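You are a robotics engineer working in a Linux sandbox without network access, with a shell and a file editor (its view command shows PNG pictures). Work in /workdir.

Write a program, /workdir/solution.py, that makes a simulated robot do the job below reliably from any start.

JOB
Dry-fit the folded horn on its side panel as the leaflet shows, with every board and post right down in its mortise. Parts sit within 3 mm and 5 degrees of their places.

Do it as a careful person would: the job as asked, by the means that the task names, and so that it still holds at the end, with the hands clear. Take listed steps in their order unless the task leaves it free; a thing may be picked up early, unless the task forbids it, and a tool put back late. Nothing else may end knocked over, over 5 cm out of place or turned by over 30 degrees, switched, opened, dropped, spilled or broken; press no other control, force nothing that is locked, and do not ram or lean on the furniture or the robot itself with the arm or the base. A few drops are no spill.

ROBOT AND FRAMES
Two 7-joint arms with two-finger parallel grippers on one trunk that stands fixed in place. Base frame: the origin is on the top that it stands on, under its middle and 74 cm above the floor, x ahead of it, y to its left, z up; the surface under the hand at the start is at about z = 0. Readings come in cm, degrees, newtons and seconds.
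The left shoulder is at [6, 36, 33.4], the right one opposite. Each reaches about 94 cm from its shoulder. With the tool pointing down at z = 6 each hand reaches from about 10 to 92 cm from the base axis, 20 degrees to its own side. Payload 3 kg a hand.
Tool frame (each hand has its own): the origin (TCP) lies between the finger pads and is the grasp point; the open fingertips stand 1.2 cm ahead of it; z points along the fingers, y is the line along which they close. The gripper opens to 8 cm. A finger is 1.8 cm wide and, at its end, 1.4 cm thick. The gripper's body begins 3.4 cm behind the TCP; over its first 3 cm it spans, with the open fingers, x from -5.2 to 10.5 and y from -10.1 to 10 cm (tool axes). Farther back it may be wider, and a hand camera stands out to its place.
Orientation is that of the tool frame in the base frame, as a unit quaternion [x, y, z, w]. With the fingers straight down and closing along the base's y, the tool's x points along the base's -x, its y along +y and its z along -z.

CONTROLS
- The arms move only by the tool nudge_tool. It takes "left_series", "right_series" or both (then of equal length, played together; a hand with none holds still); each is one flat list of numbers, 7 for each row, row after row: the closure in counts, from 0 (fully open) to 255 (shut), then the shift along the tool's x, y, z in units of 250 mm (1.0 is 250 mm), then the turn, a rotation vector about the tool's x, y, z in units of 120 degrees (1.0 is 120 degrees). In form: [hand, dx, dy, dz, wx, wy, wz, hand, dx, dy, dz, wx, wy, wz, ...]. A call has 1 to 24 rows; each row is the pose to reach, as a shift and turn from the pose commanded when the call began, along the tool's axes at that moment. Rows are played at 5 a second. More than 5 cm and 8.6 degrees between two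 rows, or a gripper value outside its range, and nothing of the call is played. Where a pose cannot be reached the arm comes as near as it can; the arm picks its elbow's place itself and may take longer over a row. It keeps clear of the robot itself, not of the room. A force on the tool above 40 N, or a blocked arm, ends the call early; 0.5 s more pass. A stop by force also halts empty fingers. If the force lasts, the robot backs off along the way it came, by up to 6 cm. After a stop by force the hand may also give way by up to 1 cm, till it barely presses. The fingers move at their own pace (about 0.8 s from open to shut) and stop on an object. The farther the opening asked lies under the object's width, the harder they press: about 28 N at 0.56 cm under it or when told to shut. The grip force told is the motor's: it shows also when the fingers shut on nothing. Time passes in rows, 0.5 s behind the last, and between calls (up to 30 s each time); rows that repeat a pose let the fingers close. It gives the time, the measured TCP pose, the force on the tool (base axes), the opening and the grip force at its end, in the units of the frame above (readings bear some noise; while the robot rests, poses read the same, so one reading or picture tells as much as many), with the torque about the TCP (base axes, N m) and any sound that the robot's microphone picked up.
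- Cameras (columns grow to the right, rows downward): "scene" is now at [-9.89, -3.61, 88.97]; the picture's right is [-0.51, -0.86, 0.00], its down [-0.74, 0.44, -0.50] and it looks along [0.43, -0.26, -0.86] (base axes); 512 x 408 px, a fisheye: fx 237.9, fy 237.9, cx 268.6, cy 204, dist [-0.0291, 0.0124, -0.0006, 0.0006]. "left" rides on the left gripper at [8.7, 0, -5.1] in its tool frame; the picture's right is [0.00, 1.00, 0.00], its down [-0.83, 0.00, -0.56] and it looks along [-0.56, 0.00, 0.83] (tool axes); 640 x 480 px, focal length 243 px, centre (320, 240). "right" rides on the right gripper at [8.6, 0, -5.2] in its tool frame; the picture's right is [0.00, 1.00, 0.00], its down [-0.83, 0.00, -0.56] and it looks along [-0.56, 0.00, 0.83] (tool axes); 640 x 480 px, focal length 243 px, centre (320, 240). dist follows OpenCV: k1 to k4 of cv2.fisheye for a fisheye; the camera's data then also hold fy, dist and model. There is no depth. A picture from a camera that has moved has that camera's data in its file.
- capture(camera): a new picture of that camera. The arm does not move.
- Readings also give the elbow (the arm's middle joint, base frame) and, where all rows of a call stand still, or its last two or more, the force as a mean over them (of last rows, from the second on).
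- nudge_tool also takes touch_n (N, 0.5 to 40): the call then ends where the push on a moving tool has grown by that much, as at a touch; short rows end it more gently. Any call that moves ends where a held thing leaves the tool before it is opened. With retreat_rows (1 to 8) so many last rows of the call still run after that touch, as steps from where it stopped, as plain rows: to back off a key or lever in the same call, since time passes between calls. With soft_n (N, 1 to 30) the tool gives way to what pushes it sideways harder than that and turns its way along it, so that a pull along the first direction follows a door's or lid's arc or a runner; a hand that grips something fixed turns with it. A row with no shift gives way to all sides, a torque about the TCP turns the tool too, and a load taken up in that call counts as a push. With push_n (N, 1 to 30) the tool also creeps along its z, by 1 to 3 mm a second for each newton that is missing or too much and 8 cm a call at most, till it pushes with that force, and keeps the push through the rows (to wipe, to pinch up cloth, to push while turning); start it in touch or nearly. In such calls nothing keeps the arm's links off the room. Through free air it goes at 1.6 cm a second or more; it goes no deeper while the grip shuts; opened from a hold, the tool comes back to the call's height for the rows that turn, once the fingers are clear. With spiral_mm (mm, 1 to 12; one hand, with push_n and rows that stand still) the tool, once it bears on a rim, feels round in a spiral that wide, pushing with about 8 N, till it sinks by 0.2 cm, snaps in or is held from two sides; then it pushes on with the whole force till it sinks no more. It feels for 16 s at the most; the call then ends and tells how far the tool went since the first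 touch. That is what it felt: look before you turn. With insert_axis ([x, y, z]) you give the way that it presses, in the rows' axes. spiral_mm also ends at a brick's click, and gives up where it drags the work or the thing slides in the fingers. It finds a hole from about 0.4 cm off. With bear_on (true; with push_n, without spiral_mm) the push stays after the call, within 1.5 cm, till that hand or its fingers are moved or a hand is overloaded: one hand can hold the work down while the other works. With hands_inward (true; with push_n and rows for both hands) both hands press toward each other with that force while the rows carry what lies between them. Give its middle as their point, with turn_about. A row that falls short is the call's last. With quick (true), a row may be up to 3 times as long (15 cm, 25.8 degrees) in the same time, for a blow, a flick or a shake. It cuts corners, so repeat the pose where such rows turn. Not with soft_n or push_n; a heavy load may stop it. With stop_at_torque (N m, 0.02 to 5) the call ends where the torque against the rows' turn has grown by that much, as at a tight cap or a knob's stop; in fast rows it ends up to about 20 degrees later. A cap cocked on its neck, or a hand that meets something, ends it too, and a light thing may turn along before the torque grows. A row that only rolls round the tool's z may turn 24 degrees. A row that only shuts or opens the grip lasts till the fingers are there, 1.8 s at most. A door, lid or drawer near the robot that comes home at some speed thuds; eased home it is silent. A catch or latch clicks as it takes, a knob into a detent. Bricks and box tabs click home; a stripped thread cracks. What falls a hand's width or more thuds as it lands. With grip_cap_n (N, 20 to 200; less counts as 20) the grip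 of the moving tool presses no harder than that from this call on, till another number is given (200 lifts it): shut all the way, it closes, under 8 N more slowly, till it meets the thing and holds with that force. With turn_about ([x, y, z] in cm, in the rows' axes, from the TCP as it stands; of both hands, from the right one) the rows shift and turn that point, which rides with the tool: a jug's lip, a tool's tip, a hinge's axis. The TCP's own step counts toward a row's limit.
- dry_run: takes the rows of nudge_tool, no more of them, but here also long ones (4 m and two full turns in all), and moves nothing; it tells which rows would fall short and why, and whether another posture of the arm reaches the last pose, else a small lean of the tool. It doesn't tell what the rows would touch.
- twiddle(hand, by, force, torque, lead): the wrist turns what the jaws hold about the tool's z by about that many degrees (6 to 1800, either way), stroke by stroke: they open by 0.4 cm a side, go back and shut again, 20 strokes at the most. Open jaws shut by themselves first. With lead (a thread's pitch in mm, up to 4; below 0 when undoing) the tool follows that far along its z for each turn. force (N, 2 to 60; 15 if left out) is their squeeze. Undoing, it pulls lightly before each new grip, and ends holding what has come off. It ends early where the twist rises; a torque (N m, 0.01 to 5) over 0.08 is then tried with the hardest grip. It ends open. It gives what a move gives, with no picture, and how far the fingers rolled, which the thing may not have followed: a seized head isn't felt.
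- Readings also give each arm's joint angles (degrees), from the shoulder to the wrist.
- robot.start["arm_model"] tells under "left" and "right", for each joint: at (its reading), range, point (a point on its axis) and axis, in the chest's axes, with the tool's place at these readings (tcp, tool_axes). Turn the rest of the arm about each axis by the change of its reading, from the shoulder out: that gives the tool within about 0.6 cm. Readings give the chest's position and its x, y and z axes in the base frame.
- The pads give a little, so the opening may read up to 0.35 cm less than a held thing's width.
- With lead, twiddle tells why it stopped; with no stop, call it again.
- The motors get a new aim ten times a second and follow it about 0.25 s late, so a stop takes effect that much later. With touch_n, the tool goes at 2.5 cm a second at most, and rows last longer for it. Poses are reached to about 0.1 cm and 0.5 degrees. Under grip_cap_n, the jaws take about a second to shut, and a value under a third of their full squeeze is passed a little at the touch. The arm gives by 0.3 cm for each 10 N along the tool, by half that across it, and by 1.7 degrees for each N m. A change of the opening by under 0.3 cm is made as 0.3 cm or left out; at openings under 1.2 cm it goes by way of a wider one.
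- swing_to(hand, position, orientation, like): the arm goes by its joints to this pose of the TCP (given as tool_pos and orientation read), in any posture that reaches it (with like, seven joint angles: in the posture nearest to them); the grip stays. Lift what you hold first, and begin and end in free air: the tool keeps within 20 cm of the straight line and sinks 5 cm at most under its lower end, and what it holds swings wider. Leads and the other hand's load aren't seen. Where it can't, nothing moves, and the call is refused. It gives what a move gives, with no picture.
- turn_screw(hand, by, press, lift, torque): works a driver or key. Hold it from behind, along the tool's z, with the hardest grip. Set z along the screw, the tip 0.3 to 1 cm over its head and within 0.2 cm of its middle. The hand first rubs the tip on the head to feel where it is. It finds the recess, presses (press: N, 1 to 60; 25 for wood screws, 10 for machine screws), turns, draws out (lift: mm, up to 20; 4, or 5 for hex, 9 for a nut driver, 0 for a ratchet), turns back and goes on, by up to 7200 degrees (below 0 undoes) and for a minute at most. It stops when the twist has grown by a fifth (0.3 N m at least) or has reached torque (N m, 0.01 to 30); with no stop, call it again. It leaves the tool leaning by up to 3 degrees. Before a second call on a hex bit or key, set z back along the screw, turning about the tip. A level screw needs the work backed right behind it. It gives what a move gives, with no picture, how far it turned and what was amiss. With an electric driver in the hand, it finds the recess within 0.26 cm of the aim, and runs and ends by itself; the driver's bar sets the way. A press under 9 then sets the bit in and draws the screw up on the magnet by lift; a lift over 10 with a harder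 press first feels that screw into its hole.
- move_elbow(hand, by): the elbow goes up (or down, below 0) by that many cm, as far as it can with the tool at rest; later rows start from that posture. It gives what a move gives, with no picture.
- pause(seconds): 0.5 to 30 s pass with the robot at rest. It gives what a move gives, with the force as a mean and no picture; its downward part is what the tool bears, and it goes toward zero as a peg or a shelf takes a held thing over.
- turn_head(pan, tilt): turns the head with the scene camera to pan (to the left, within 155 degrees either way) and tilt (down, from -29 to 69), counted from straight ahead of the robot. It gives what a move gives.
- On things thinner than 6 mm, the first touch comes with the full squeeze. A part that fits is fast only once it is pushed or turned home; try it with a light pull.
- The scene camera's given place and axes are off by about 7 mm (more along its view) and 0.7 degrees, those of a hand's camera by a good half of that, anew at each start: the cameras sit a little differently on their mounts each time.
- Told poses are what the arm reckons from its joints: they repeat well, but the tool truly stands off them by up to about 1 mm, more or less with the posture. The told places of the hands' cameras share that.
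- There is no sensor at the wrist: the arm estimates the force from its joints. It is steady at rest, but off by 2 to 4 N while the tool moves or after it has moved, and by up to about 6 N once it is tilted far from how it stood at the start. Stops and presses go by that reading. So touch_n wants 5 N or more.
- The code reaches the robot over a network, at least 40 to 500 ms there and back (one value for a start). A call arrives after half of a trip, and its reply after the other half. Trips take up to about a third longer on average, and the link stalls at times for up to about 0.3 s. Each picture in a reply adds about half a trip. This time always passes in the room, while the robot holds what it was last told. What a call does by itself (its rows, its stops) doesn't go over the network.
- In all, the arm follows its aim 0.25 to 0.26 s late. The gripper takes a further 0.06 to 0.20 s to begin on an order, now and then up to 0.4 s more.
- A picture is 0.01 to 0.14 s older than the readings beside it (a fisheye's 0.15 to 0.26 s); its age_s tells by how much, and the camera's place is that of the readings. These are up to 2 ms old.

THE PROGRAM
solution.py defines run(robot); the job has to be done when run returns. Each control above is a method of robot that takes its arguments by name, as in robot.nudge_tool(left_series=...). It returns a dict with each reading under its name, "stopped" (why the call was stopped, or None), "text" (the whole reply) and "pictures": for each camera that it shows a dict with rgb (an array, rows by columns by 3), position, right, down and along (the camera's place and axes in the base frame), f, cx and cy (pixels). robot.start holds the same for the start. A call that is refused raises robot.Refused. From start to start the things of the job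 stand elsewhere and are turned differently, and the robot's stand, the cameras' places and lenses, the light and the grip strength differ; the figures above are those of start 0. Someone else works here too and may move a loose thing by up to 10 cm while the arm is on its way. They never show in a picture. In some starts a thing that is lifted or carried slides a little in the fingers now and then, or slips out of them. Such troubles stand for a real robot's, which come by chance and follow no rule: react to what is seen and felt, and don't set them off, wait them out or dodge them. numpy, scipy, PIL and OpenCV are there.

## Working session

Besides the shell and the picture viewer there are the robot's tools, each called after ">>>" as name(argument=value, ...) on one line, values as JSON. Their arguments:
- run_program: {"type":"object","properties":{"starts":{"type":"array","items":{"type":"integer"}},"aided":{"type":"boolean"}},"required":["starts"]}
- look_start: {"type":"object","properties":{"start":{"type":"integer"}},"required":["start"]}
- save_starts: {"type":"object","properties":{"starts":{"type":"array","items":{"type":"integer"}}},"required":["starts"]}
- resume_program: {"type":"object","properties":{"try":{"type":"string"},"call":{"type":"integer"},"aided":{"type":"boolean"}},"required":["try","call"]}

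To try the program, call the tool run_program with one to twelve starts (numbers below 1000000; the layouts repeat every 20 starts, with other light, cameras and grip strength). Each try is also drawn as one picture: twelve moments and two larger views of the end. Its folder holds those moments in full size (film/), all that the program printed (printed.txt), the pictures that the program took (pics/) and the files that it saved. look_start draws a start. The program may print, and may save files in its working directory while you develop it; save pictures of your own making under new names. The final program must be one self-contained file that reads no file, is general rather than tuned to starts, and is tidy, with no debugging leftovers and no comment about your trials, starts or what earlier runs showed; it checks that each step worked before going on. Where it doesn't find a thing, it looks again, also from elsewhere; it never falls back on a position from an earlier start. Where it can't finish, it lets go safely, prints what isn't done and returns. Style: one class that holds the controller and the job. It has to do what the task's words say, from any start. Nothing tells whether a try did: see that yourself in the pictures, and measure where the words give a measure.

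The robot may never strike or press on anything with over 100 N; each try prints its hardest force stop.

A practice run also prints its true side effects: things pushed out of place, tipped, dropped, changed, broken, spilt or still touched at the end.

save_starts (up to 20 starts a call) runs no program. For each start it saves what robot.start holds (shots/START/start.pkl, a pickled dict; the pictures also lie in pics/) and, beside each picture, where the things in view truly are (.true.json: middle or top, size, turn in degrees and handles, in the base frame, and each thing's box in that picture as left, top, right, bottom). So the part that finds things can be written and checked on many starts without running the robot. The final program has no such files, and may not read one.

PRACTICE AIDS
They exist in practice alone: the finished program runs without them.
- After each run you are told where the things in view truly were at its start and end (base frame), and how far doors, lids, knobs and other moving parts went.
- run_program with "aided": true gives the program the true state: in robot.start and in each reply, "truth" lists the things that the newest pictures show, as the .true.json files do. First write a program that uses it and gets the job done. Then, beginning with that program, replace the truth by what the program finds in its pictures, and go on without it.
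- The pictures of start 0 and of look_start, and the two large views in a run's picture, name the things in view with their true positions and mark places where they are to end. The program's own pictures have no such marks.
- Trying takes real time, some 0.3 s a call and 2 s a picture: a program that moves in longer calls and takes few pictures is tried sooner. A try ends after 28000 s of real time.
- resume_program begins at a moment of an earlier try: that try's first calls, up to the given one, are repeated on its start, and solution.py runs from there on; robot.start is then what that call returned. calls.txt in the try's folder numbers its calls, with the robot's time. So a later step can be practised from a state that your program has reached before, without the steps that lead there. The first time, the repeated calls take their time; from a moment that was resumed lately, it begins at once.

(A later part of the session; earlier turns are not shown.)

```bash
cd /workdir/dev; sed -n 420,820p sol.py
```

```text
        mount, gap = inv(view.tool) @ view.camera, view.gap
        boxes = [((-2.4, -10.5, -12), (2.4, 10.5, -3.7))]
        for near, far, low, high in ((gap + 0.06, gap + 1.7, -1.2, 1.35), (gap + 0.5, gap + 3.3, -4.5, -0.3)):
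            boxes += [((-1.15, near, low), (1.15, far, high)), ((-1.15, -far, low), (1.15, -near, high))]
        return inside & ~self.blocked(mount[:3, 3], apply(mount @ inv(camera), points), boxes)

    def flatten(self, view, plane, half, pitch):
        """The picture as it falls on a plane, `half` cm to each side at `pitch` cm a pixel, and where it is valid."""
        xs, ys = (np.arange(-reach, reach + pitch / 2, pitch) for reach in half)
        points = np.stack([*np.meshgrid(xs, ys), np.zeros((len(ys), len(xs)))], -1)
        camera = inv(plane) @ view.camera
        pixels = self.project(view, camera, points).astype(np.float32)
        image = cv2.remap(view.image, pixels, None, cv2.INTER_LINEAR, borderMode=cv2.BORDER_REPLICATE)
        return image, self.in_sight(view, camera, points)

    def trace(self, view, camera, edges, reach):
        """Find the model's edges in the picture, up to `reach` pixels from where they are expected.

        A row of edges is a point, the edge's direction and, where known, the way from light to dark.
        """
        edges = edges[self.in_sight(view, camera, edges[:, :3])]
        points = edges[:, :3]
        if not len(points):
            return points, points[:, :2], points[:, :2], np.zeros(0, bool)
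        pixels = self.project(view, camera, points)
        along = self.project(view, camera, points + 0.01 * edges[:, 3:6]) - pixels
        along /= np.maximum(norm(along, axis=1), 1e-9)[:, None]
        across = along[:, ::-1] * (1, -1)
        darkward = np.sign(((self.project(view, camera, points + 0.01 * edges[:, 6:]) - pixels) * across).sum(1))
        offsets = np.arange(-reach - 1, reach + 1.01, 0.5)
        samples = pixels[:, None] + across[:, None] * offsets[:, None]
        profile = sum(cv2.remap(view.image, (samples + side * along[:, None]).astype(np.float32), None,
                                cv2.INTER_CUBIC, borderMode=cv2.BORDER_REPLICATE) for side in (-1, 0, 1)) / 3
        slope = profile[:, 2:] - profile[:, :-2]
        score = np.where(darkward[:, None] == 0, norm(slope, axis=2) / np.sqrt(3), -darkward[:, None] * slope.mean(2))
        index = np.arange(len(points))
        best = 1 + (score[:, 1:-1] * np.exp(-0.25 * (offsets[2:-2] / reach) ** 2)).argmax(1)
        before, peak, after = (score[index, best + k] for k in (-1, 0, 1))
        shift = offsets[best + 1] + 0.25 * np.clip((before - after) / np.minimum(before - 2 * peak + after, -1e-6), -1, 1)
        found = (peak >= before) & (peak >= after) & (peak > 1.5 + 0.02 * profile.mean((1, 2)))
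        return points, pixels + across * shift[:, None], across, found

    def fit(self, views, cameras, model, spread, reaches, start=None):
        """Adjust parameters till the model's edges lie on the pictures' edges.

        cameras(parameters) gives each view's camera in the model's frame, model(eye) the edges seen from
        there, and spread how far each parameter may plausibly be from zero. Returns the parameters and the
        share of the edges that was found in place.
        """
        spread = np.array(spread, float)
        scaled = np.zeros(len(spread)) if start is None else start / spread

        def misses(scaled):
            return [((self.project(view, camera, points) - pixels) * across).sum(1)[found]
                    for view, camera, (points, pixels, across, found) in zip(views, cameras(scaled * spread), traces)]

        def residuals(scaled):
            errors = np.concatenate(misses(scaled)) / softness
            return np.r_[np.sign(errors) * np.sqrt(np.log1p(errors ** 2)), scaled]

        for reach in reaches:
            softness = max(0.4, reach / 5)
            traces = [self.trace(view, camera, model(camera[:3, 3]), reach)
                      for view, camera in zip(views, cameras(scaled * spread))]
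            scaled = least_squares(residuals, scaled, method="lm", max_nfev=15 * len(spread)).x
        expected = sum(len(trace[0]) for trace in traces)
        return scaled * spread, (np.abs(np.concatenate(misses(scaled))) < 0.8).sum() / max(expected, 40)

    @staticmethod
    def line(a, b, spacing, darkward=(0, 0, 0), inset=0.15):
        a, b = np.array(a, float), np.array(b, float)
        length = norm(b - a)
        shares = np.linspace(inset / length, 1 - inset / length, max(3, int(length / spacing)))
        return np.c_[a + shares[:, None] * (b - a), np.tile(np.r_[(b - a) / length, darkward], (len(shares), 1))]

    @staticmethod
    def circle(x, y, z, radius, count, darkward=0):
        angles = np.arange(count) * 2 * np.pi / count
        outward = np.c_[np.cos(angles), np.sin(angles), 0 * angles]
        return np.c_[(x, y, z) + radius * outward, np.cross((0, 0, 1), outward), darkward * outward]

    # ---------------------------------------------------------------- the panel

    @staticmethod
    def mortise_corners(name, place, slack=0.025):
        half = LENGTHS[name] / 2 - SHOULDER + slack, THICKNESS / 2 + slack, 0
        return apply(frame(*place[:2], 0, place[2]), SQUARE * half)

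    def panel_edges(self, eye):
        """Where each mortise's lit chamfer meets its wall, the foot of that wall, and the panel's outline."""
        rims = []
        for name, place in STEPS:
            if name == "post":
                rims.append(self.circle(*place[:2], 0, PIN_RADIUS + 0.02, 12, -1))
                continue
            corners = self.mortise_corners(name, place, 0.02)
            for a, b in zip(corners, np.roll(corners, -1, 0)):
                rims.append(self.line(a, b, 0.4, np.cross((0, 0, 1), (b - a) / norm(b - a)), 0.25))
        rims = np.vstack(rims)
        rims[:, 2] = -0.08
        sight = eye - rims[:, :3]
        facing = (sight * rims[:, 6:]).sum(1) / sight[:, 2]
        feet = rims[(facing > 0.012 * eye[2] + 0.15) & (facing < 1.0)]
        feet[:, 2], feet[:, 6:] = -0.58, -feet[:, 6:]
        corners = SQUARE * PANEL_SIZE / 2
        outline = [self.line(a, b, 0.5, inset=3.5) for a, b in zip(corners, np.roll(corners, -1, 0))
                   if np.cross(b - a, eye - a)[2] > 0]
        return np.vstack([rims[facing > -0.6], feet] + outline)

    def match_panel(self, view, guess, reach, turns, lifts=(0.0,), pitch=0.25):
        """The pose near the guess at which the panel best fits the picture's red patch and dark lines, and how well."""
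        half = int(20 / pitch)

        def drawing(outlines, turn):
            canvas = np.zeros((2 * half + 1, 2 * half + 1), np.uint8)
            for corners in outlines:
                pixels = apply(frame(yaw=turn), corners)[:, :2] / pitch + half
                cv2.fillConvexPoly(canvas, np.round(pixels * 16).astype(np.int32), 255, cv2.LINE_AA, 4)
            return cv2.GaussianBlur(canvas.astype(np.float32), (0, 0), 0.25 / pitch)

        mortises = [self.mortise_corners(name, place) for name, place in STEPS if name != "post"]
        patterns = {turn: (drawing(mortises, turn), drawing([SQUARE * PANEL_SIZE / 2], turn)) for turn in turns}
        best = -1.0, guess
        for lift in lifts:
            plane = guess @ frame(z=lift)
            image, valid = self.flatten(view, plane, (reach + half * pitch,) * 2, pitch)
            image = np.log(image + 8)
            size = 2 * int(1.0 / pitch) + 1
            dark = cv2.morphologyEx(image.mean(2), cv2.MORPH_BLACKHAT, np.ones((size, size), np.uint8))
            dark = np.clip(dark, 0, 0.4) * valid
            dark -= cv2.GaussianBlur(dark, (0, 0), 1.5 / pitch)
            red = image[..., 0] - image[..., 1]
            red = np.clip(red - np.median(red[valid]), -0.03, 0.2) * valid
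            grain = np.random.default_rng(0).normal(0, 0.01, dark.shape)
            for turn, pair in patterns.items():
                scores = sum(cv2.matchTemplate(np.float32(cue + grain), pattern, cv2.TM_CCOEFF_NORMED)
                             for cue, pattern in zip((dark, red), pair))
                _, score, _, (column, row) = cv2.minMaxLoc(scores)
                if score > best[0]:
                    best = score, plane @ frame(column * pitch - reach, row * pitch - reach, 0, turn)
        return best

    def find_panel(self):
        """A rough pose of the panel, from high above the bench."""
        bench = frame(40.0, 0.0, PANEL_SIZE[2])
        for hand, ahead, yaw in (("right", 0, 20), ("left", 0, -60), ("right", 8, 20), ("left", 8, -60), ("right", 4, 0)):
            self.engage(hand)
            side = self.arms[hand].shoulder
            self.travel(hand, frame(side[0] + 37 + ahead, side[1], 44, yaw, 15) @ DOWN)
            view = self.look(hand)
            score, panel = self.match_panel(view, bench, 48, range(0, 360, 4), pitch=0.4)
            if score > 0.8:
                return self.match_panel(view, panel, 2, np.arange(-3, 3.1, 1.0))[1]
        raise Unfinished("the side panel was not found")

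    def viewpoint(self, hand, x, y, z, yaw, tilt):
        """The reachable tool pose nearest to this one over the panel, or None."""
        pose = self.panel[hand] @ frame(x, y, z, yaw, tilt) @ DOWN
        radius, azimuth = self.polar(hand, pose[:3, 3])
        outward = frame(yaw=azimuth)[:3, 0] * (1 if radius < 50 else -1)
        for shift, back in itertools.product(range(12), (0, 3, 6)):
            shifted = frame(*outward * shift - self.panel[hand][:3, 0] * back) @ pose
            if self.reachable(hand, shifted):
                return shifted
        return None

    def calibrate(self, hand, rough):
        """Find how this hand's camera sits on its mount, and where this arm has to go to meet the panel."""
        self.engage(hand)
        self.panel[hand] = rough
        self.opening[hand] = FULL_OPENING
        ahead = self.polar(hand, rough[:3, 3])[1] - numbers(rough)[3]
        views, cameras = [], []
        for turn, tilt, forward, aside, z in ((0, 0, -3, -5, 18), (0, 25, 4, 5, 16), (-75, 5, -3, 0, 18), (-35, 20, 3, -4, 17),
                                              (75, 5, -3, 0, 18), (35, 20, 3, 4, 17), (0, 10, 0, 0, 20), (50, 0, -4, 0, 21)):
            if len(views) >= 5:
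                break
            x, y, _ = apply(frame(yaw=ahead + turn), (forward, aside, 0))
            pose = self.viewpoint(hand, x, y, z, ahead + turn, tilt)
            if pose is not None and self.travel(hand, pose):
                view = self.look(hand)
                camera = self.camera_over_panel(view, rough)
                if camera is not None:
                    views.append(view)
                    cameras.append(camera)
        if len(views) < 3 or not self.solve_mount(hand, views, cameras):
            raise Unfinished(f"the {hand} camera did not get a good look at the mortises")

    def camera_over_panel(self, view, rough):
        """The camera's pose in the panel's frame, from one close picture."""
        _, panel = self.match_panel(view, rough, 4, (-1.5, 0.0, 1.5), np.arange(-2.5, 2.6, 0.5), 0.2)
        camera = inv(panel) @ view.camera
        change, share = self.fit([view], lambda p: [frame(*p) @ camera], self.panel_edges, (0.5,) * 3 + (1,) * 3, (6, 4, 2))
        return frame(*change) @ camera if share > 0.5 else None

    def solve_mount(self, hand, views, cameras):
        rough = self.panel[hand]

        def predicted(p):
            return [inv(rough @ frame(*p[6:])) @ view.camera @ frame(*p[:6]) for view in views]

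        def mismatch(p):
            return np.concatenate([twist(inv(a) @ b) * (1, 1, 1, 0.3, 0.3, 0.3) for a, b in zip(predicted(p), cameras)])

        start = least_squares(mismatch, np.zeros(10), loss="soft_l1", f_scale=0.1).x
        p, share = self.fit(views, predicted, self.panel_edges, (1.0,) * 10, (3, 2), start)
        self.mount[hand], self.panel[hand] = self.mount[hand] @ frame(*p[:6]), rough @ frame(*p[6:])
        self.note("calibration", hand, p[:6], numbers(self.panel[hand]), share, len(views))
        return share > 0.5

    def note(self, *items):
        pass

    # ---------------------------------------------------------------- the parts

    @staticmethod
    def solids(name, margin):
        """Boxes that fill a part, grown by the margin."""
        if name == "post":
            body, tenon = np.full(2, POST_RADIUS * 0.72), np.full(2, PIN_RADIUS * 0.72)
        else:
            body = np.array([LENGTHS[name], THICKNESS]) / 2
            tenon = body - (SHOULDER, 0)
        return [(np.r_[-half, low] - margin, np.r_[half, HEIGHT - low] + margin) for half, low in ((body, TENON), (tenon, 0))]

    @staticmethod
    def outline(name, y):
        """The corners of a board's face."""
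        end, step = LENGTHS[name] / 2, LENGTHS[name] / 2 - SHOULDER
        half = [(step, 0), (step, TENON), (end, TENON), (end, HEIGHT - TENON), (step, HEIGHT - TENON), (step, HEIGHT)]
        return np.array([(x, y, z) for x, z in half] + [(-x, y, z) for x, z in half[::-1]])

    def part_edges(self, name, eye, others=(), fallen=False):
        """A part's edges that show from the eye; others holds (name, pose in this part's frame) of what may hide them."""
        shoulder = HEIGHT - TENON
        if name == "post":
            bearing = np.arctan2(eye[1], eye[0]) + np.array([-1, 1]) * np.arccos(min(1, POST_RADIUS / norm(eye[:2])))
            flanks = POST_RADIUS * np.c_[np.cos(bearing), np.sin(bearing)]
            edges = [self.line((*flank, TENON), (*flank, shoulder), 0.2) for flank in flanks if norm(eye[:2]) > 2 * POST_RADIUS]
            for z, radius, count, way in ((HEIGHT - 0.03, PIN_RADIUS, 24, 1), (shoulder - 0.02, POST_RADIUS, 48, 1),
                                          (TENON, POST_RADIUS, 48, -1), (0.03, PIN_RADIUS, 24, -1))[:3 + fallen]:
                ring = self.circle(0, 0, z, radius, count)
                edges.append(ring[(ring[:, :2] @ eye[:2] > radius ** 2) | (way * (eye[2] - z) > 0)])
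        else:
            end, side, edges = LENGTHS[name] / 2, THICKNESS / 2, []
            step = end - SHOULDER
            for y in (-side, side):
                edges.append(self.line((-step, y, HEIGHT - 0.04), (step, y, HEIGHT - 0.04), 0.25))
            for way in (-1, 1):
                edges += [self.line((way * step, y, shoulder - 0.04), (way * end, y, shoulder - 0.04), 0.25) for y in (-side, side)]
                edges += [self.line((way * x, -side, z), (way * x, side, z), 0.06) for x, z in ((step, HEIGHT - 0.02), (end, shoulder - 0.02))]
                edges += [self.line((way * end, y, TENON), (way * end, y, shoulder), 0.4) for y in (-side, side)
                          if (way * eye[0] > end) != (eye[1] / y > 1)]
            if fallen and abs(eye[1]) > 2:
                face = self.outline(name, np.sign(eye[1]) * side)
                edges = edges * bool(eye[2] - HEIGHT > 0.5 * abs(eye[1]))
                edges += [self.line(a, b, 0.25) for a, b in zip(face, np.roll(face, -1, 0))]
        edges = np.vstack(edges)
        hidden = self.blocked(eye, edges[:, :3], self.solids(name, -0.06))
        for other, pose in others:
            hidden |= self.blocked(apply(inv(pose), eye), apply(inv(pose), edges[:, :3]), self.solids(other, 0.1))
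        return edges[~hidden]

    def neighbours(self, part, pose):
        """The names of the other parts near this pose, with their poses in its frame."""
        return [(other.name, inv(pose) @ other.pose) for other in self.parts
                if other is not part and norm(other.pose[:2, 3] - pose[:2, 3]) < 25]

    def out_of_sight(self, view, points, but):
        """Which points (panel frame) a view does not show, for its frame, the gripper or the other parts."""
        hidden = ~self.in_sight(view, view.eye, points)
        for part in self.parts:
            if part is not but:
                hidden |= self.blocked(apply(inv(part.pose), view.eye[:3, 3]), apply(inv(part.pose), points), self.solids(part.name, 0.3))
        return hidden

    def locate(self, part, views, spread, reaches=(5, 3, 2)):
        """A part's pose by its edges in these views, and the share of them that was found."""
        others, fallen = self.neighbours(part, part.pose), bool(lean(part.pose) > 6)
        if part.name == "post" and len(spread) == 6:
            spread = *spread[:3], 0.01, spread[5], spread[5]

        def cameras(p):
            return [inv(turned(part.pose, *p)) @ view.eye for view in views]

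        change, share = self.fit(views, cameras, lambda eye: self.part_edges(part.name, eye, others, fallen), spread, reaches)
        return turned(part.pose, *change), share

    @staticmethod
    def prepare(view):
        """Add maps to a view: how strongly an edge of each of eight directions runs by each pixel, and how orange it is."""
        image = np.log(view.image + 20)
        slopes = (cv2.Sobel(image, -1, 1, 0) + 1j * cv2.Sobel(image, -1, 0, 1)) / 8
        slope = np.take_along_axis(slopes, np.abs(slopes).argmax(2)[..., None], 2)[..., 0]
        strength = np.abs(slope) ** 2 / (np.abs(slope) ** 2 + 0.015 ** 2)
        maps = [strength * (np.cos(2 * (np.angle(slope * 1j) - k * np.pi / 8)) > 0.75) for k in range(8)]
        view.edges = np.array([cv2.GaussianBlur(np.float32(one), (0, 0), 1.3) for one in maps])
        tints = -np.diff(image, axis=2)
        view.orange = (tints - np.median(tints, (0, 1))).min(2) > 0.08
        return view

    @staticmethod
    def pixel_index(view, pixels):
        columns, rows = np.moveaxis(np.clip(np.round(pixels), 0, np.array(view.image.shape[1::-1]) - 1).astype(int), -1, 0)
        return rows, columns

    def support(self, view, starts, ends):
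        """The mean edge strength along each of these lines (panel frame)."""
        a, b = (self.project(view, view.eye, points) for points in (starts, ends))
        kinds = np.round(np.arctan2(*np.moveaxis(b - a, -1, 0)[::-1]) * 8 / np.pi).astype(int) % 8
        pixels = a[..., None, :] + (b - a)[..., None, :] * np.linspace(0.05, 0.95, 9)[:, None]
        return view.edges[(kinds[..., None], *self.pixel_index(view, pixels))].mean(-1)

    def orange(self, views, points):
        """The share of the views in which each of these points (panel frame) looks orange."""
        return np.mean([view.orange[self.pixel_index(view, self.project(view, view.eye, points))] for view in views], 0)

    def straight_edges(self, views):
        """Straight edges over the bench that the views agree on and no known part explains: a frame along each, its length and its eye."""
        heights = np.array([(z, z + rise) for z in np.arange(-1.0, 11.0, 0.25) for rise in np.arange(-7, 7.1, 0.25) if -1.1 < z + rise < 14])
        for view in views:
            eye, gray = view.eye[:3, 3], np.uint8(np.clip(view.image[..., :2].mean(2), 0, 255))
            for pixels in cv2.createLineSegmentDetector(quant=1.0).detect(gray)[0].reshape(-1, 2, 2):
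                rays = np.c_[(pixels - view.centre) / view.f, (1, 1)] @ view.eye[:3, :3].T
                if norm(pixels[0] - pixels[1]) < 20 or (rays[:, 2] > -0.65 * norm(rays, axis=1)).any():
                    continue
                ends = eye + rays * ((heights - eye[2]) / rays[:, 2])[..., None]
                scores = np.mean([self.support(other, ends[:, 0], ends[:, 1]) for other in views if other is not view], 0)
                scores -= 0.015 * np.abs(heights[:, 0] - heights[:, 1])
                a, b = ends[scores.argmax()]
                known = any(self.touches(a[None], part, 0.4) and self.touches(b[None], part, 0.4) for part in self.parts)
                if scores.max() > 0.25 and not known and self.in_sight(view, view.eye, np.array([a, b])).any():
                    x, y, z = b - a
                    yield frame(*(a + b) / 2, *np.degrees([np.arctan2(y, x), -np.arctan2(z, np.hypot(x, y))])), norm(b - a), eye

    def board_guesses(self, views, name, edge, length):
        """Poses of a board that has this edge on its tenon, and how well the outline of its face fits the pictures at each."""
        spare = (LENGTHS[name] - 2 * SHOULDER - length) / 2
        if not -SHOULDER - 0.5 < spare < 0.3 * LENGTHS[name]:
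            return [], []
        poses = np.vstack([edge @ ROLLS @ frame(shift, way * THICKNESS / 2, -HEIGHT) for shift in (-spare, 0, spare) for way in (-1, 1)])
        corners = self.outline(name, 0)
        poses = poses[(poses[:, 2, :3] @ corners.T).min(1) + poses[:, 2, 3] > -PANEL_SIZE[2] - 0.5]
        sides = norm(corners - np.roll(corners, -1, 0), axis=1)
        weights, scores = np.sqrt(sides) * (sides > 1), 0
        for view in views:
            near = np.sign((poses[:, :3, 1] * (view.eye[:3, 3] - poses[:, :3, 3])).sum(1))[:, None]
            face = corners @ poses[:, :3, :3].swapaxes(1, 2) + (poses[:, :3, 3] + near * THICKNESS / 2 * poses[:, :3, 1])[:, None]
            scores += self.support(view, face, np.roll(face, -1, 1)) @ weights / weights.sum() / len(views)
        return poses, scores

    def post_guesses(self, views, edge, length, eye):
        """Poses of a post that has this edge for a flank, and how orange it looks at each."""
        spare = (HEIGHT - 2 * TENON - length) / 2
        aside = np.cross(edge[:3, 0], eye - edge[:3, 3])
        poses = [raised(edge @ frame(shift, pitch=90) @ inv(MIDDLE), way * POST_RADIUS / norm(aside), aside)
                 for shift in (-spare, 0, spare) for way in (-1, 1) if spare > -1]
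        return poses, [self.orange(views, apply(pose, self.bulk("post", 0.8))).mean() for pose in poses]

    def rack_guesses(self, views):
        """Parts that may stand under the bright bars and orange spots which all views show at the height of the racks' tops."""
        middle, half, pitch = np.mean([view.eye[:2, 3] for view in views], 0), np.array([30.0, 18.0]), 0.12
        plane = frame(*middle, RACK_FLOOR + HEIGHT - 0.4)
        bars, spots = [], []
        for view in views:
            image, valid = self.flatten(view, view.camera @ inv(view.eye) @ plane, half, pitch)
            image = np.log(image + 8)
            bar = cv2.morphologyEx(image[..., :2].mean(2), cv2.MORPH_TOPHAT, cv2.getStructuringElement(cv2.MORPH_ELLIPSE, (15, 15)))
            spot = image[..., 0] - image[..., 2]
            bars.append(np.where(valid, bar, np.inf))
            spots.append(np.where(valid, spot - np.median(spot[valid]), np.inf))
        for cues, threshold in ((bars, 0.1), (spots, 0.22)):
            mask = (np.min(cues, 0) > threshold) & (np.isfinite(cues).sum(0) > 1)
            mask = cv2.morphologyEx(mask.astype(np.uint8), cv2.MORPH_OPEN, np.ones((3, 3), np.uint8))
            for contour in cv2.findContours(mask, cv2.RETR_EXTERNAL, cv2.CHAIN_APPROX_NONE)[0]:
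                points = contour[:, 0] * pitch - half + middle
                axes = np.linalg.svd(points - points.mean(0), full_matrices=False)[2]
                low, high = (points @ axes.T).min(0), (points @ axes.T).max(0)
                length, width = high - low
                pose = frame(*(low + high) / 2 @ axes, RACK_FLOOR, np.degrees(np.arctan2(axes[0, 1], axes[0, 0])))
                if cues is spots and length < 3.5 and width > 1.2:
                    yield "post", pose
                for name, full in LENGTHS.items():
                    if cues is bars and name != "post" and width < 1.6 and -1.0 < full - length < 4.5:
                        yield from ((name, pose @ frame(share * (full - length))) for share in (0, -0.5, 0.5))

    def guesses(self, views):
        """Possible poses of the missing parts in views of one area, each with a score."""
        found = [(1.0, name, pose) for name, pose in self.rack_guesses(views)]
        for edge, length, eye in self.straight_edges(views):
            for name in self.missing():
                poses, scores = self.post_guesses(views, edge, length, eye) if name == "post" else self.board_guesses(views, name, edge, length)
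                if len(poses) and max(scores) > 0.38:
                    found.append((max(scores), name, poses[np.argmax(scores)]))
        return found

    def has_room(self, part):
        points = apply(part.pose, self.bulk(part.name, 0.5))
        return self.intrusion(points) < 4 and points[:, 2].min() > -PANEL_SIZE[2] - 0.4 and not self.hits(points, -0.1, part)

    def missing(self):
```

```bash
cd /workdir/dev; sed -n 820,1190p sol.py
```

```text
    def missing(self):
        return Counter(name for name, _ in STEPS) - Counter(part.name for part in self.parts)

    def look_around(self, hand, x, y, stations):
        self.engage(hand)
        self.opening[hand] = FULL_OPENING
        poses = [self.viewpoint(hand, x + forward, y + aside, z, 0, tilt) for forward, aside, z, tilt in stations]
        return [self.prepare(self.look(hand)) for pose in poses if pose is not None and self.travel(hand, pose)]

    def take_stock(self, stations, x=0.0):
        """Find where every part is now: first where it was, then anywhere over the racks and the panel."""
        first, second = sorted(HANDS, key=self.parked.get)
        areas = [self.look_around(hand, x, np.sign(self.arms[hand].shoulder[1]) * y, stations)
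                 for hand, y in ((first, 29), (first, 0), (second, 29))]
        self.find_parts([views for views in areas if len(views) > 1])

    @staticmethod
    def nearest_views(part, areas, count=4):
        middle = (part.pose @ MIDDLE)[:2, 3]
        return sorted(itertools.chain(*areas), key=lambda view: norm(view.eye[:2, 3] - middle))[:count]

    def find_parts(self, areas):
        """Keep the parts that the views show unmoved, and search the views for the others."""
        guesses, stayed = [], []
        for part in self.parts:
            pose, share = self.locate(part, self.nearest_views(part, areas), (0.2, 0.2, 0.15, 0.7, 0.5, 1.5))
            moved = numbers(inv(part.pose) @ pose @ frame(z=HEIGHT))[:4] - (0, 0, HEIGHT, 0)
            self.note("check", part.name, moved, share)
            if share > 0.5 and not part.stray and (np.abs(moved) < (0.45, 0.4, 0.3, 3)).all():
                stayed.append(part)
            else:
                guesses.append((2.0, part.name, pose))
                self.last_feet[part.name] = part.pose[:2, 3]
        self.parts = stayed
        for views in areas if self.missing() else ():
            guesses += self.guesses(views)
        guesses = [Part(name, pose) for _, name, pose in sorted(guesses, key=lambda guess: -guess[0])]
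        shares = {}
        for enough in (0.78, 0.78, 0.7, 0.62, 0.52):
            guesses = [guess for guess in guesses if guess.name in self.missing() and self.has_room(guess)]
            shares = {guess: share for guess, share in shares.items() if guess in guesses and share > 0.3}
            fresh = []
            for guess in guesses:
                rivals = [other for other in fresh if other.name == guess.name]
                if (guess not in shares and len(rivals) < 2 + 2 * self.missing()[guess.name]
                        and all(norm(((guess.pose - other.pose) @ MIDDLE)[:3, 3]) > 0.5 for other in rivals)):
                    fresh.append(guess)
            for guess in fresh + list(shares):
                guess.pose, shares[guess] = self.locate(guess, self.nearest_views(guess, areas), (0.5, 0.5, 0.5, 3, 1.5, 4), (4, 3, 2))
            for guess in sorted(shares, key=shares.get, reverse=True):
                if shares[guess] > enough and guess.name in self.missing() and self.has_room(guess):
                    self.note("found", guess.name, numbers(guess.pose @ MIDDLE), shares[guess])
                    self.parts.append(self.settle(guess, self.nearest_views(guess, areas, 8)))
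            guesses = [guess for guess in guesses if shares.get(guess, 1.0) > 0.3 and guess not in self.parts]

    def settle(self, part, views):
        """Turn a found part's frame the right way up, and tell whether it stands in its mortise, stands in a rack or has strayed.

        A part that has toppled points away from where its foot last was.
        """
        away = (part.pose @ MIDDLE)[:2, 3] - self.last_feet.get(part.name, 0.0)
        if (part.pose[2, 2] if lean(part.pose) < 60 else away @ part.pose[:2, 2]) < 0:
            part.pose = turned(part.pose, 0, 0, 0, 0, 0, 180)
        if part.name == "post":
            x, y, z = part.pose[:3, 2]
            bearing, angle = np.degrees([np.arctan2(x, -y), np.arctan2(np.hypot(x, y), z)])
            part.pose = frame(*(part.pose @ MIDDLE)[:3, 3], bearing, 0, angle) @ inv(MIDDLE)
        if part.pose[2, 1] < 0:
            part.pose = turned(part.pose, 0, 0, 0, 180)
        if part.name == "baffle":
            self.find_opening(part, views)
        if lean(part.pose) < 4.5:
            x, y, z, yaw = numbers(part.pose @ frame(z=HEIGHT))[:4]
            part.pose = frame(x, y, z - HEIGHT, yaw * (part.name != "post"))
            for step, flip in itertools.product(self.open_steps(), self.flips(part)):
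                seat = self.seat_pose(step) @ frame(yaw=flip)
                *shift, turn = np.abs(numbers(inv(seat) @ part.pose)[:4])
                if STEPS[step][0] == part.name and np.less(shift, (0.45, 0.45, 0.3)).all() and (turn < 3 or part.name == "post"):
                    part.pose, part.seat, part.stray = seat, step, False
                    break
            if abs(y) > PANEL_SIZE[1] / 2 + 5 and self.ground(part.pose[:3, 3]) > part.pose[2, 3] + 0.27:
                part.pose, part.stray = at_height(part.pose, RACK_FLOOR), False
                if all(norm((slot.pose - part.pose)[:2, 3]) > 3 or slot.name != part.name for slot in self.slots):
                    self.slots.append(Part(part.name, part.pose))
        return part

    def inspect(self, part, hand, turn):
        """Look at a standing part from above, with both its ends in the picture; again from elsewhere if that shows too little."""
        for tilts, aside in (((25, 20, 15, 10, 0), 0.0), ((15, 25, 0), 3.0), ((15, 25, 0), -3.0)):
            tools = (aloft(self.panel[hand] @ part.pose @ frame(0, aside, 9) @ self.grasp_pose(turn, offset, tilt))
                     for offset in (0, 2, -2, 4, -4) for tilt in tilts)
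            tool = next((tool for tool in tools if self.reachable(hand, tool)), None)
            if tool is not None and self.travel(hand, tool):
                pose, share = self.locate(part, [self.look(hand)], (0.3, 0.3, 0.05, 1.0))
                self.note("inspect", part.name, hand, numbers(inv(part.pose) @ pose), share)
                if share > (0.4 if part.name == "post" else 0.5):
                    return pose
        raise Astray

    def find_opening(self, part, views):
        """See at which end of the baffle the rim of its opening shows, if one of the views tells."""
        ring, clearest = self.circle(0, 0, 0, BAFFLE_HOLE[1], 32)[:, :3], 0.22
        for view in views:
            sight = (inv(part.pose @ MIDDLE) @ view.eye)[:3, 3]
            rims = np.array([apply(part.pose @ frame(end * BAFFLE_HOLE[0], np.sign(sight[1]) * THICKNESS / 2, HEIGHT / 2, roll=90), ring)
                             for end in (1, -1)])
            shown = ~self.out_of_sight(view, rims, part)
            if abs(sight[1]) > 0.4 * norm(sight) and shown.sum(1).min() >= 9:
                ahead, behind = (self.support(view, rims, np.roll(rims, -1, 1)) * shown).sum(1) / shown.sum(1)
                self.note("opening", shown.sum(1), ahead, behind)
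                if max(ahead, behind) > 0.42 and abs(ahead - behind) > clearest:
                    part.opening, clearest = int(np.sign(ahead - behind)), abs(ahead - behind)

    def face_baffle(self, part):
        """Look at the standing baffle's faces till its opening has been seen."""
        hand = min(HANDS, key=lambda hand: self.polar(hand, (self.panel[hand] @ part.pose)[:3, 3])[0])
        x, y, _, yaw = numbers(part.pose)[:4]
        inward = np.sign(-part.pose[:2, 1] @ (x, y))
        for side, (turn, distance, z) in itertools.product((inward, -inward), ((90, 5, 17), (60, 5, 17), (120, 5, 17), (30, 7, 18), (150, 7, 18))):
            pose = None if part.opening else self.viewpoint(hand, *apply(part.pose, (0, side * distance, 0))[:2], z, yaw - side * turn, 0)
            if pose is not None:
                self.engage(hand)
                self.opening[hand] = FULL_OPENING
                if self.travel(hand, pose):
                    self.find_opening(part, [self.prepare(self.look(hand))])

    def in_hand(self, part, hand, view, expected, spread, last=(0, 0), drops=()):
        """How a carried part has shifted and swung from where it is expected in the tool's frame, and the share of its edges found.

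        last is the drop and the swing seen before, and drops are others to try.
        """
        others = self.neighbours(part, inv(self.panel[hand]) @ view.tool @ expected)

        def cameras(p):
            return [inv(view.tool @ self.slid(expected, *p)) @ view.camera]

        def match(drop):
            camera = cameras((0, 0, drop, 0, last[1]))[0]
            edges = self.part_edges(part.name, camera[:3, 3])
            points, pixels, _, found = self.trace(view, camera, edges[edges[:, 2] > HEIGHT - TENON - 0.1], 4)
            misses = norm(pixels - self.project(view, camera, points), axis=1)
            return (found * np.exp(-misses / 3)).sum() / max(len(points), 25)

        fits = [self.fit([view], cameras, lambda eye: self.part_edges(part.name, eye, others), spread, (5, 3, 2),
                         np.array([0, 0, drop, 0, last[1]])) for drop in [last[0]] + sorted(drops, key=match)[-3:]]
        change, share = max(fits, key=lambda fit: fit[1] + 0.08 * (abs(fit[0][2] - last[0]) < 0.3) - (fit[0][2] > 0.4))
        self.note("in hand", change, share)
        return change, share

    @staticmethod
    def slid(pose, *change):
        """A part's pose in the tool after a change about the fingers: y is their closing line and z the part's height."""
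        pinch = frame(*numbers(inv(pose) @ DOWN)[:4])
        return pose @ pinch @ frame(*change) @ inv(pinch)

    # ---------------------------------------------------------------- planning

    @staticmethod
    def grasp_pose(turn, offset=0.0, tilt=0.0, depth=0.0):
        """The tool in a part's frame: `offset` from the middle toward the camera's side, which `tilt` raises."""
        return frame(z=HEIGHT - depth, yaw=turn) @ frame(-offset, pitch=tilt) @ DOWN

    @staticmethod
    @functools.cache
    def bulk(name, trim=0.0):
        """Points spread through a part, up to `trim` from its ends, its top and its foot."""
        half = max(LENGTHS[name] / 2 - trim, 0.3)
        return np.array(list(itertools.product(np.linspace(-half, half, 2 + int(half / 0.45)), (-0.3, 0.3),
                                               np.linspace(trim, HEIGHT - trim, 9))))

    @staticmethod
    def girth(name):
        return 2 * POST_RADIUS if name == "post" else THICKNESS

    @staticmethod
    def ground(points):
        """The height of the bench, or of what is fixed to it, under each point (panel frame)."""
        return np.max([np.where((np.abs(points[..., :2] - middle) < half).all(-1), top, -PANEL_SIZE[2])
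                       for middle, half, top in PLATFORMS], 0)

    def touches(self, points, part, margin):
        """Whether any of the points (panel frame) comes within the margin of a part."""
        local = apply(inv(part.pose), points)
        if part.name == "post":
            local[:, 0], local[:, 1] = norm(local[:, :2], axis=1) * 0.72, 0
        return any(((local > low) & (local < high)).all(1).any() for low, high in self.solids(part.name, margin))

    def hits(self, points, margin, but):
        return any(self.touches(points, part, margin) for part in self.parts if part is not but)

    def free_above(self, part, pose):
        """Whether the part can be lifted straight up from this pose, or lowered into it."""
        points = apply(pose, self.bulk(part.name, 0.45))
        return not self.hits(np.vstack([points + (0, 0, lift) for lift in np.arange(0.6, 10, 1.1)]), 0.2, part)

    @staticmethod
    def fingers(opening):
        return FINGERS + np.sign(FINGERS) * (0, opening / 2, 0)

    def gripper_fits(self, part, tool, opening, short=0.0):
        """Whether the gripper at this pose (panel frame) keeps off everything else; its fingers may stop `short` of their depth."""
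        body, fingers = apply(tool, BODY), apply(tool @ frame(z=-short), self.fingers(opening))
        body = body[body[:, 2] < max(apply(other.pose, self.bulk(other.name))[:, 2].max() for other in self.parts) + 1]
        return not (self.hits(fingers, 0.06, part) or self.hits(body, 0.3, part)
                    or (fingers[:, 2] < self.ground(fingers)).any() or (body[:, 2] < self.ground(body) + 0.8).any())

    def room_to_open(self, part, pose, grasp):
        """The widest opening with which the gripper takes or leaves a part at this pose without touching anything."""
        if self.touches(apply(part.pose @ grasp, UNDERSIDE), part, 0.3):
            return None
        openings = (self.girth(part.name) + 2 * gap for gap in FINGER_GAPS)
        return next((opening for opening in openings if self.gripper_fits(part, pose @ grasp, opening)), None)

    def can_carry(self, hand, start, goal, load):
        """Whether the arm gets from start to goal with a load (points in the tool's frame), clear of both arms and the wall."""
        path = self.route(hand, aloft(start), aloft(goal), load)
        swept = np.vstack([apply(pose, load) for pose in path])
        return (all(norm(swept[:, :2] - arm.shoulder, axis=1).min() > 12 for arm in self.arms.values())
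                and self.intrusion(apply(inv(self.panel[hand]), swept)) < 1 and all(self.reachable(hand, pose) for pose in path[::4]))

    def plans(self, part, source, target, hands=HANDS, allowed=lambda grasp: True):
        """Ways to carry a part from source to target (panel frame), the most comfortable first."""
        name, ends = part.name, (source, target)
        if not all(self.free_above(part, pose) for pose in ends):
            return
        if name == "post":
            turns, flips, offsets = range(0, 360, 30), range(0, 360, 30), (0,)
        else:
            turns, flips = (0, 180), (0, 180) if self.in_rack(target) else self.flips(part)
            offsets = [s for s in np.arange(-4, 4.1, 0.5) if abs(s) <= LENGTHS[name] / 2 - SHOULDER + 0.25]

        @functools.cache
        def strain(hand, end, turn, offset, tilt):
            tool = self.panel[hand] @ ends[end] @ self.grasp_pose(turn, offset, tilt)
            radius = self.polar(hand, tool[:3, 3])[0]
            if not 27.5 - 0.25 * tilt < radius < 81:
                return np.inf
            return abs(self.wrist_roll(hand, tool)) / 150 + max(0, radius - 72) / 4

        @functools.cache
        def within_reach(hand, end, *how):
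            tool = self.panel[hand] @ ends[end] @ self.grasp_pose(*how, 2.2)
            return self.reachable(hand, tool) and self.reachable(hand, aloft(tool))

        @functools.cache
        def opening(end, *how):
            grasp = self.grasp_pose(*how)
            return (end or allowed(grasp)) and self.room_to_open(part, ends[end], grasp)

        options = []
        for hand, turn, flip, offset, tilt in itertools.product(hands, turns, flips, offsets, (0, 10, 15, 20, 25)):
            ways = (0, turn, offset, tilt), (1, (turn + flip) % 360, offset, tilt)
            swing = abs((numbers(inv(source) @ target)[3] + flip + 180) % 360 - 180)
            cost = (sum(strain(hand, *way) for way in ways) + tilt / 6 + abs(offset) * (0.4 + LENGTHS[name] / 25)
                    + swing / 60 + 0.5 * self.parked[hand])
            if cost < np.inf:
                options += [(cost + 4 * (GRIP_DEPTHS[0] - depth), hand, flip, depth, ways) for depth in GRIP_DEPTHS]
        for cost, hand, flip, depth, ways in sorted(options):
            if not all(within_reach(hand, *way) and opening(*way, depth) for way in ways):
                continue
            grasp, seat = self.grasp_pose(*ways[0][1:], depth), target @ frame(yaw=flip)
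            if self.can_carry(hand, *(self.panel[hand] @ pose @ grasp for pose in (source, seat)), apply(inv(grasp), self.corners(name))):
                yield SimpleNamespace(hand=hand, grasp=grasp, turn=ways[0][1], depth=depth, seat=seat, cost=cost,
                                      openings=[opening(*way, depth) for way in ways],
                                      how=(ways[0][1], flip, *ways[0][2:], depth))

    @staticmethod
    def corners(name):
        half = max(LENGTHS[name] / 2, POST_RADIUS)
        return np.array([(x, 0, z) for x in np.linspace(-half, half, 5) for z in (0, HEIGHT)])

    @staticmethod
    def seat_pose(step):
        x, y, turn = STEPS[step][1]
        return frame(x, y, -TENON, turn)

    @staticmethod
    def in_rack(pose):
        return pose[2, 3] < (RACK_FLOOR - TENON) / 2

    @staticmethod
    def flips(part):
        """The turns with which a part may go into its mortise."""
        return {1: (0,), -1: (180,), 0: ()}[part.opening] if part.name == "baffle" else (0, 180)

    def open_steps(self):
        return [step for step in range(len(STEPS)) if all(part.seat != step for part in self.parts)]

    def slots_for(self, name):
        """The racks' slots that are large enough for a part, the snuggest first."""
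        return [slot.pose for slot in sorted(self.slots, key=lambda slot: LENGTHS[slot.name])
                if (slot.name == "post") == (name == "post") and LENGTHS[slot.name] >= LENGTHS[name]]

    def itinerary(self, step):
        """The part to take from a rack for this step and the moves that get it to its mortise, or None."""
        name, target = STEPS[step][0], self.seat_pose(step)
        waiting = [part for part in self.parts if part.name == name and part.seat is None and not part.stray]
        twins = [self.seat_pose(other) for other in self.open_steps() if other != step and STEPS[other][0] == name]
        choices = []
        for part in waiting:
            plan = next(self.plans(part, part.pose, target), None)
            if plan:
                rest = [next(self.plans(twin, twin.pose, seat), None)
                        for twin, seat in zip([twin for twin in waiting if twin is not part], twins)]
                choices.append((plan.cost + sum(other.cost if other else 20 for other in rest), part, [plan]))
        for part, slot in itertools.product([] if choices else waiting, self.slots_for(name)):
            for first in itertools.islice(self.plans(part, part.pose, slot), 4):
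                second = next(self.plans(part, first.seat, target), None)
                if second:
                    choices.append((first.cost + second.cost, part, [first, second]))
        return min(choices, key=lambda choice: choice[0])[1:] if choices else None

    # ---------------------------------------------------------------- handling

    def close_in(self, part, plan):
        """Slide the fingers over a part's top and shut them; tell whether they have it."""
        hand, pose = plan.hand, self.panel[plan.hand] @ part.pose
        tool, up = pose @ plan.grasp, pose[:3, 2]
        if (self.move(hand, [raised(tool, plan.depth + back, up) for back in (8, 4, 2)])
                and self.move(hand, [raised(tool, plan.depth, up)], step=0.5, touch_n=10)):
            self.grip(hand, plan.openings[0])
            if self.move(hand, [tool], step=0.5, touch_n=12):
                self.grip(hand, 0.0)
                if abs(self.width(hand) - self.girth(part.name)) < 0.25:
                    return True
        self.withdraw(hand, plan.openings[0], up)
        return False

    def take_up(self, part, hand):
        """Note how the part sits in the shut fingers; for one from a rack, the rack's floor tells more than the picture."""
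        view = self.look(hand)
        felt = inv(view.tool) @ self.panel[hand] @ part.pose
        spread, trust = ((0.1, 0.2, 0.4, 1.0, 2.0), (0, 1, 1, 1, 1)) if part.stray else ((0.05, 0.1, 0.1, 0.5, 0.3), (0, 1, 0, 1, 0))
        change, _ = self.in_hand(part, hand, view, felt, spread)
        felt, seen = self.slid(felt, *change * trust * (1, 1, 1, part.name != "post", 1)), self.slid(felt, *change)
        self.load = SimpleNamespace(part=part, hand=hand, felt=felt, seen=seen, pose=felt, drop=0.0, swing=0.0)

    def take(self, part, plan):
        """Grip a standing part."""
        self.engage(plan.hand)
        self.opening[plan.hand] = self.girth(part.name) + 2 * FINGER_GAPS[0]
        part.pose = at_height(self.inspect(part, plan.hand, plan.turn), part.pose[2, 3])
        if not self.close_in(part, plan):
            raise Astray
        self.take_up(part, plan.hand)

    def check_load(self):
        """See that the part is still in the fingers, and follow it where it has slid or swung."""
        load = self.load
        part, held = load.part, inv(self.panel[load.hand]) @ self.tool(load.hand) @ load.pose
        if self.width(load.hand) < self.girth(part.name) / 2:
            part.pose, self.load = held, None
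            raise Astray
        view = self.look(load.hand)
        (_, _, drop, _, swing), share = self.in_hand(part, load.hand, view, load.seen, (0.04, 0.03, 2.0, 0.2, 3.0),
                                                     (load.drop, load.swing), np.arange(-3.6, 0.1, 0.15))
        if part.name == "post" and self.out_of_sight(view, apply(held, [(0, 0, 2)]), part).any():
            swing = load.swing
        if share > 0.25:
            load.drop, load.swing = drop * (min(drop, load.drop) < -0.15), swing * (abs(swing) > (1.4 if part.name == "post" else 0.9))
            load.pose = self.slid(load.felt, 0, 0, load.drop, 0, load.swing)
        return swing * np.sign(load.pose[1, 1])

    def side_step(self, part, seat):
        """A shift that keeps the part off its neighbours on the way down to its seat."""
        points = apply(seat, self.bulk(part.name, 0.15))
        shifts = (0, 0, 0), (-0.7, 0, 0), (0.7, 0, 0), (0, 0.7, 0), (0, -0.7, 0)
        return next((shift for shift in shifts if not self.hits(points + shift, 0.55, part)), shifts[0])

    def fly(self, goal, foot):
        """Lift the held part over everything else, carry it to the goal and lower it till its foot is 3 cm over the panel."""
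```

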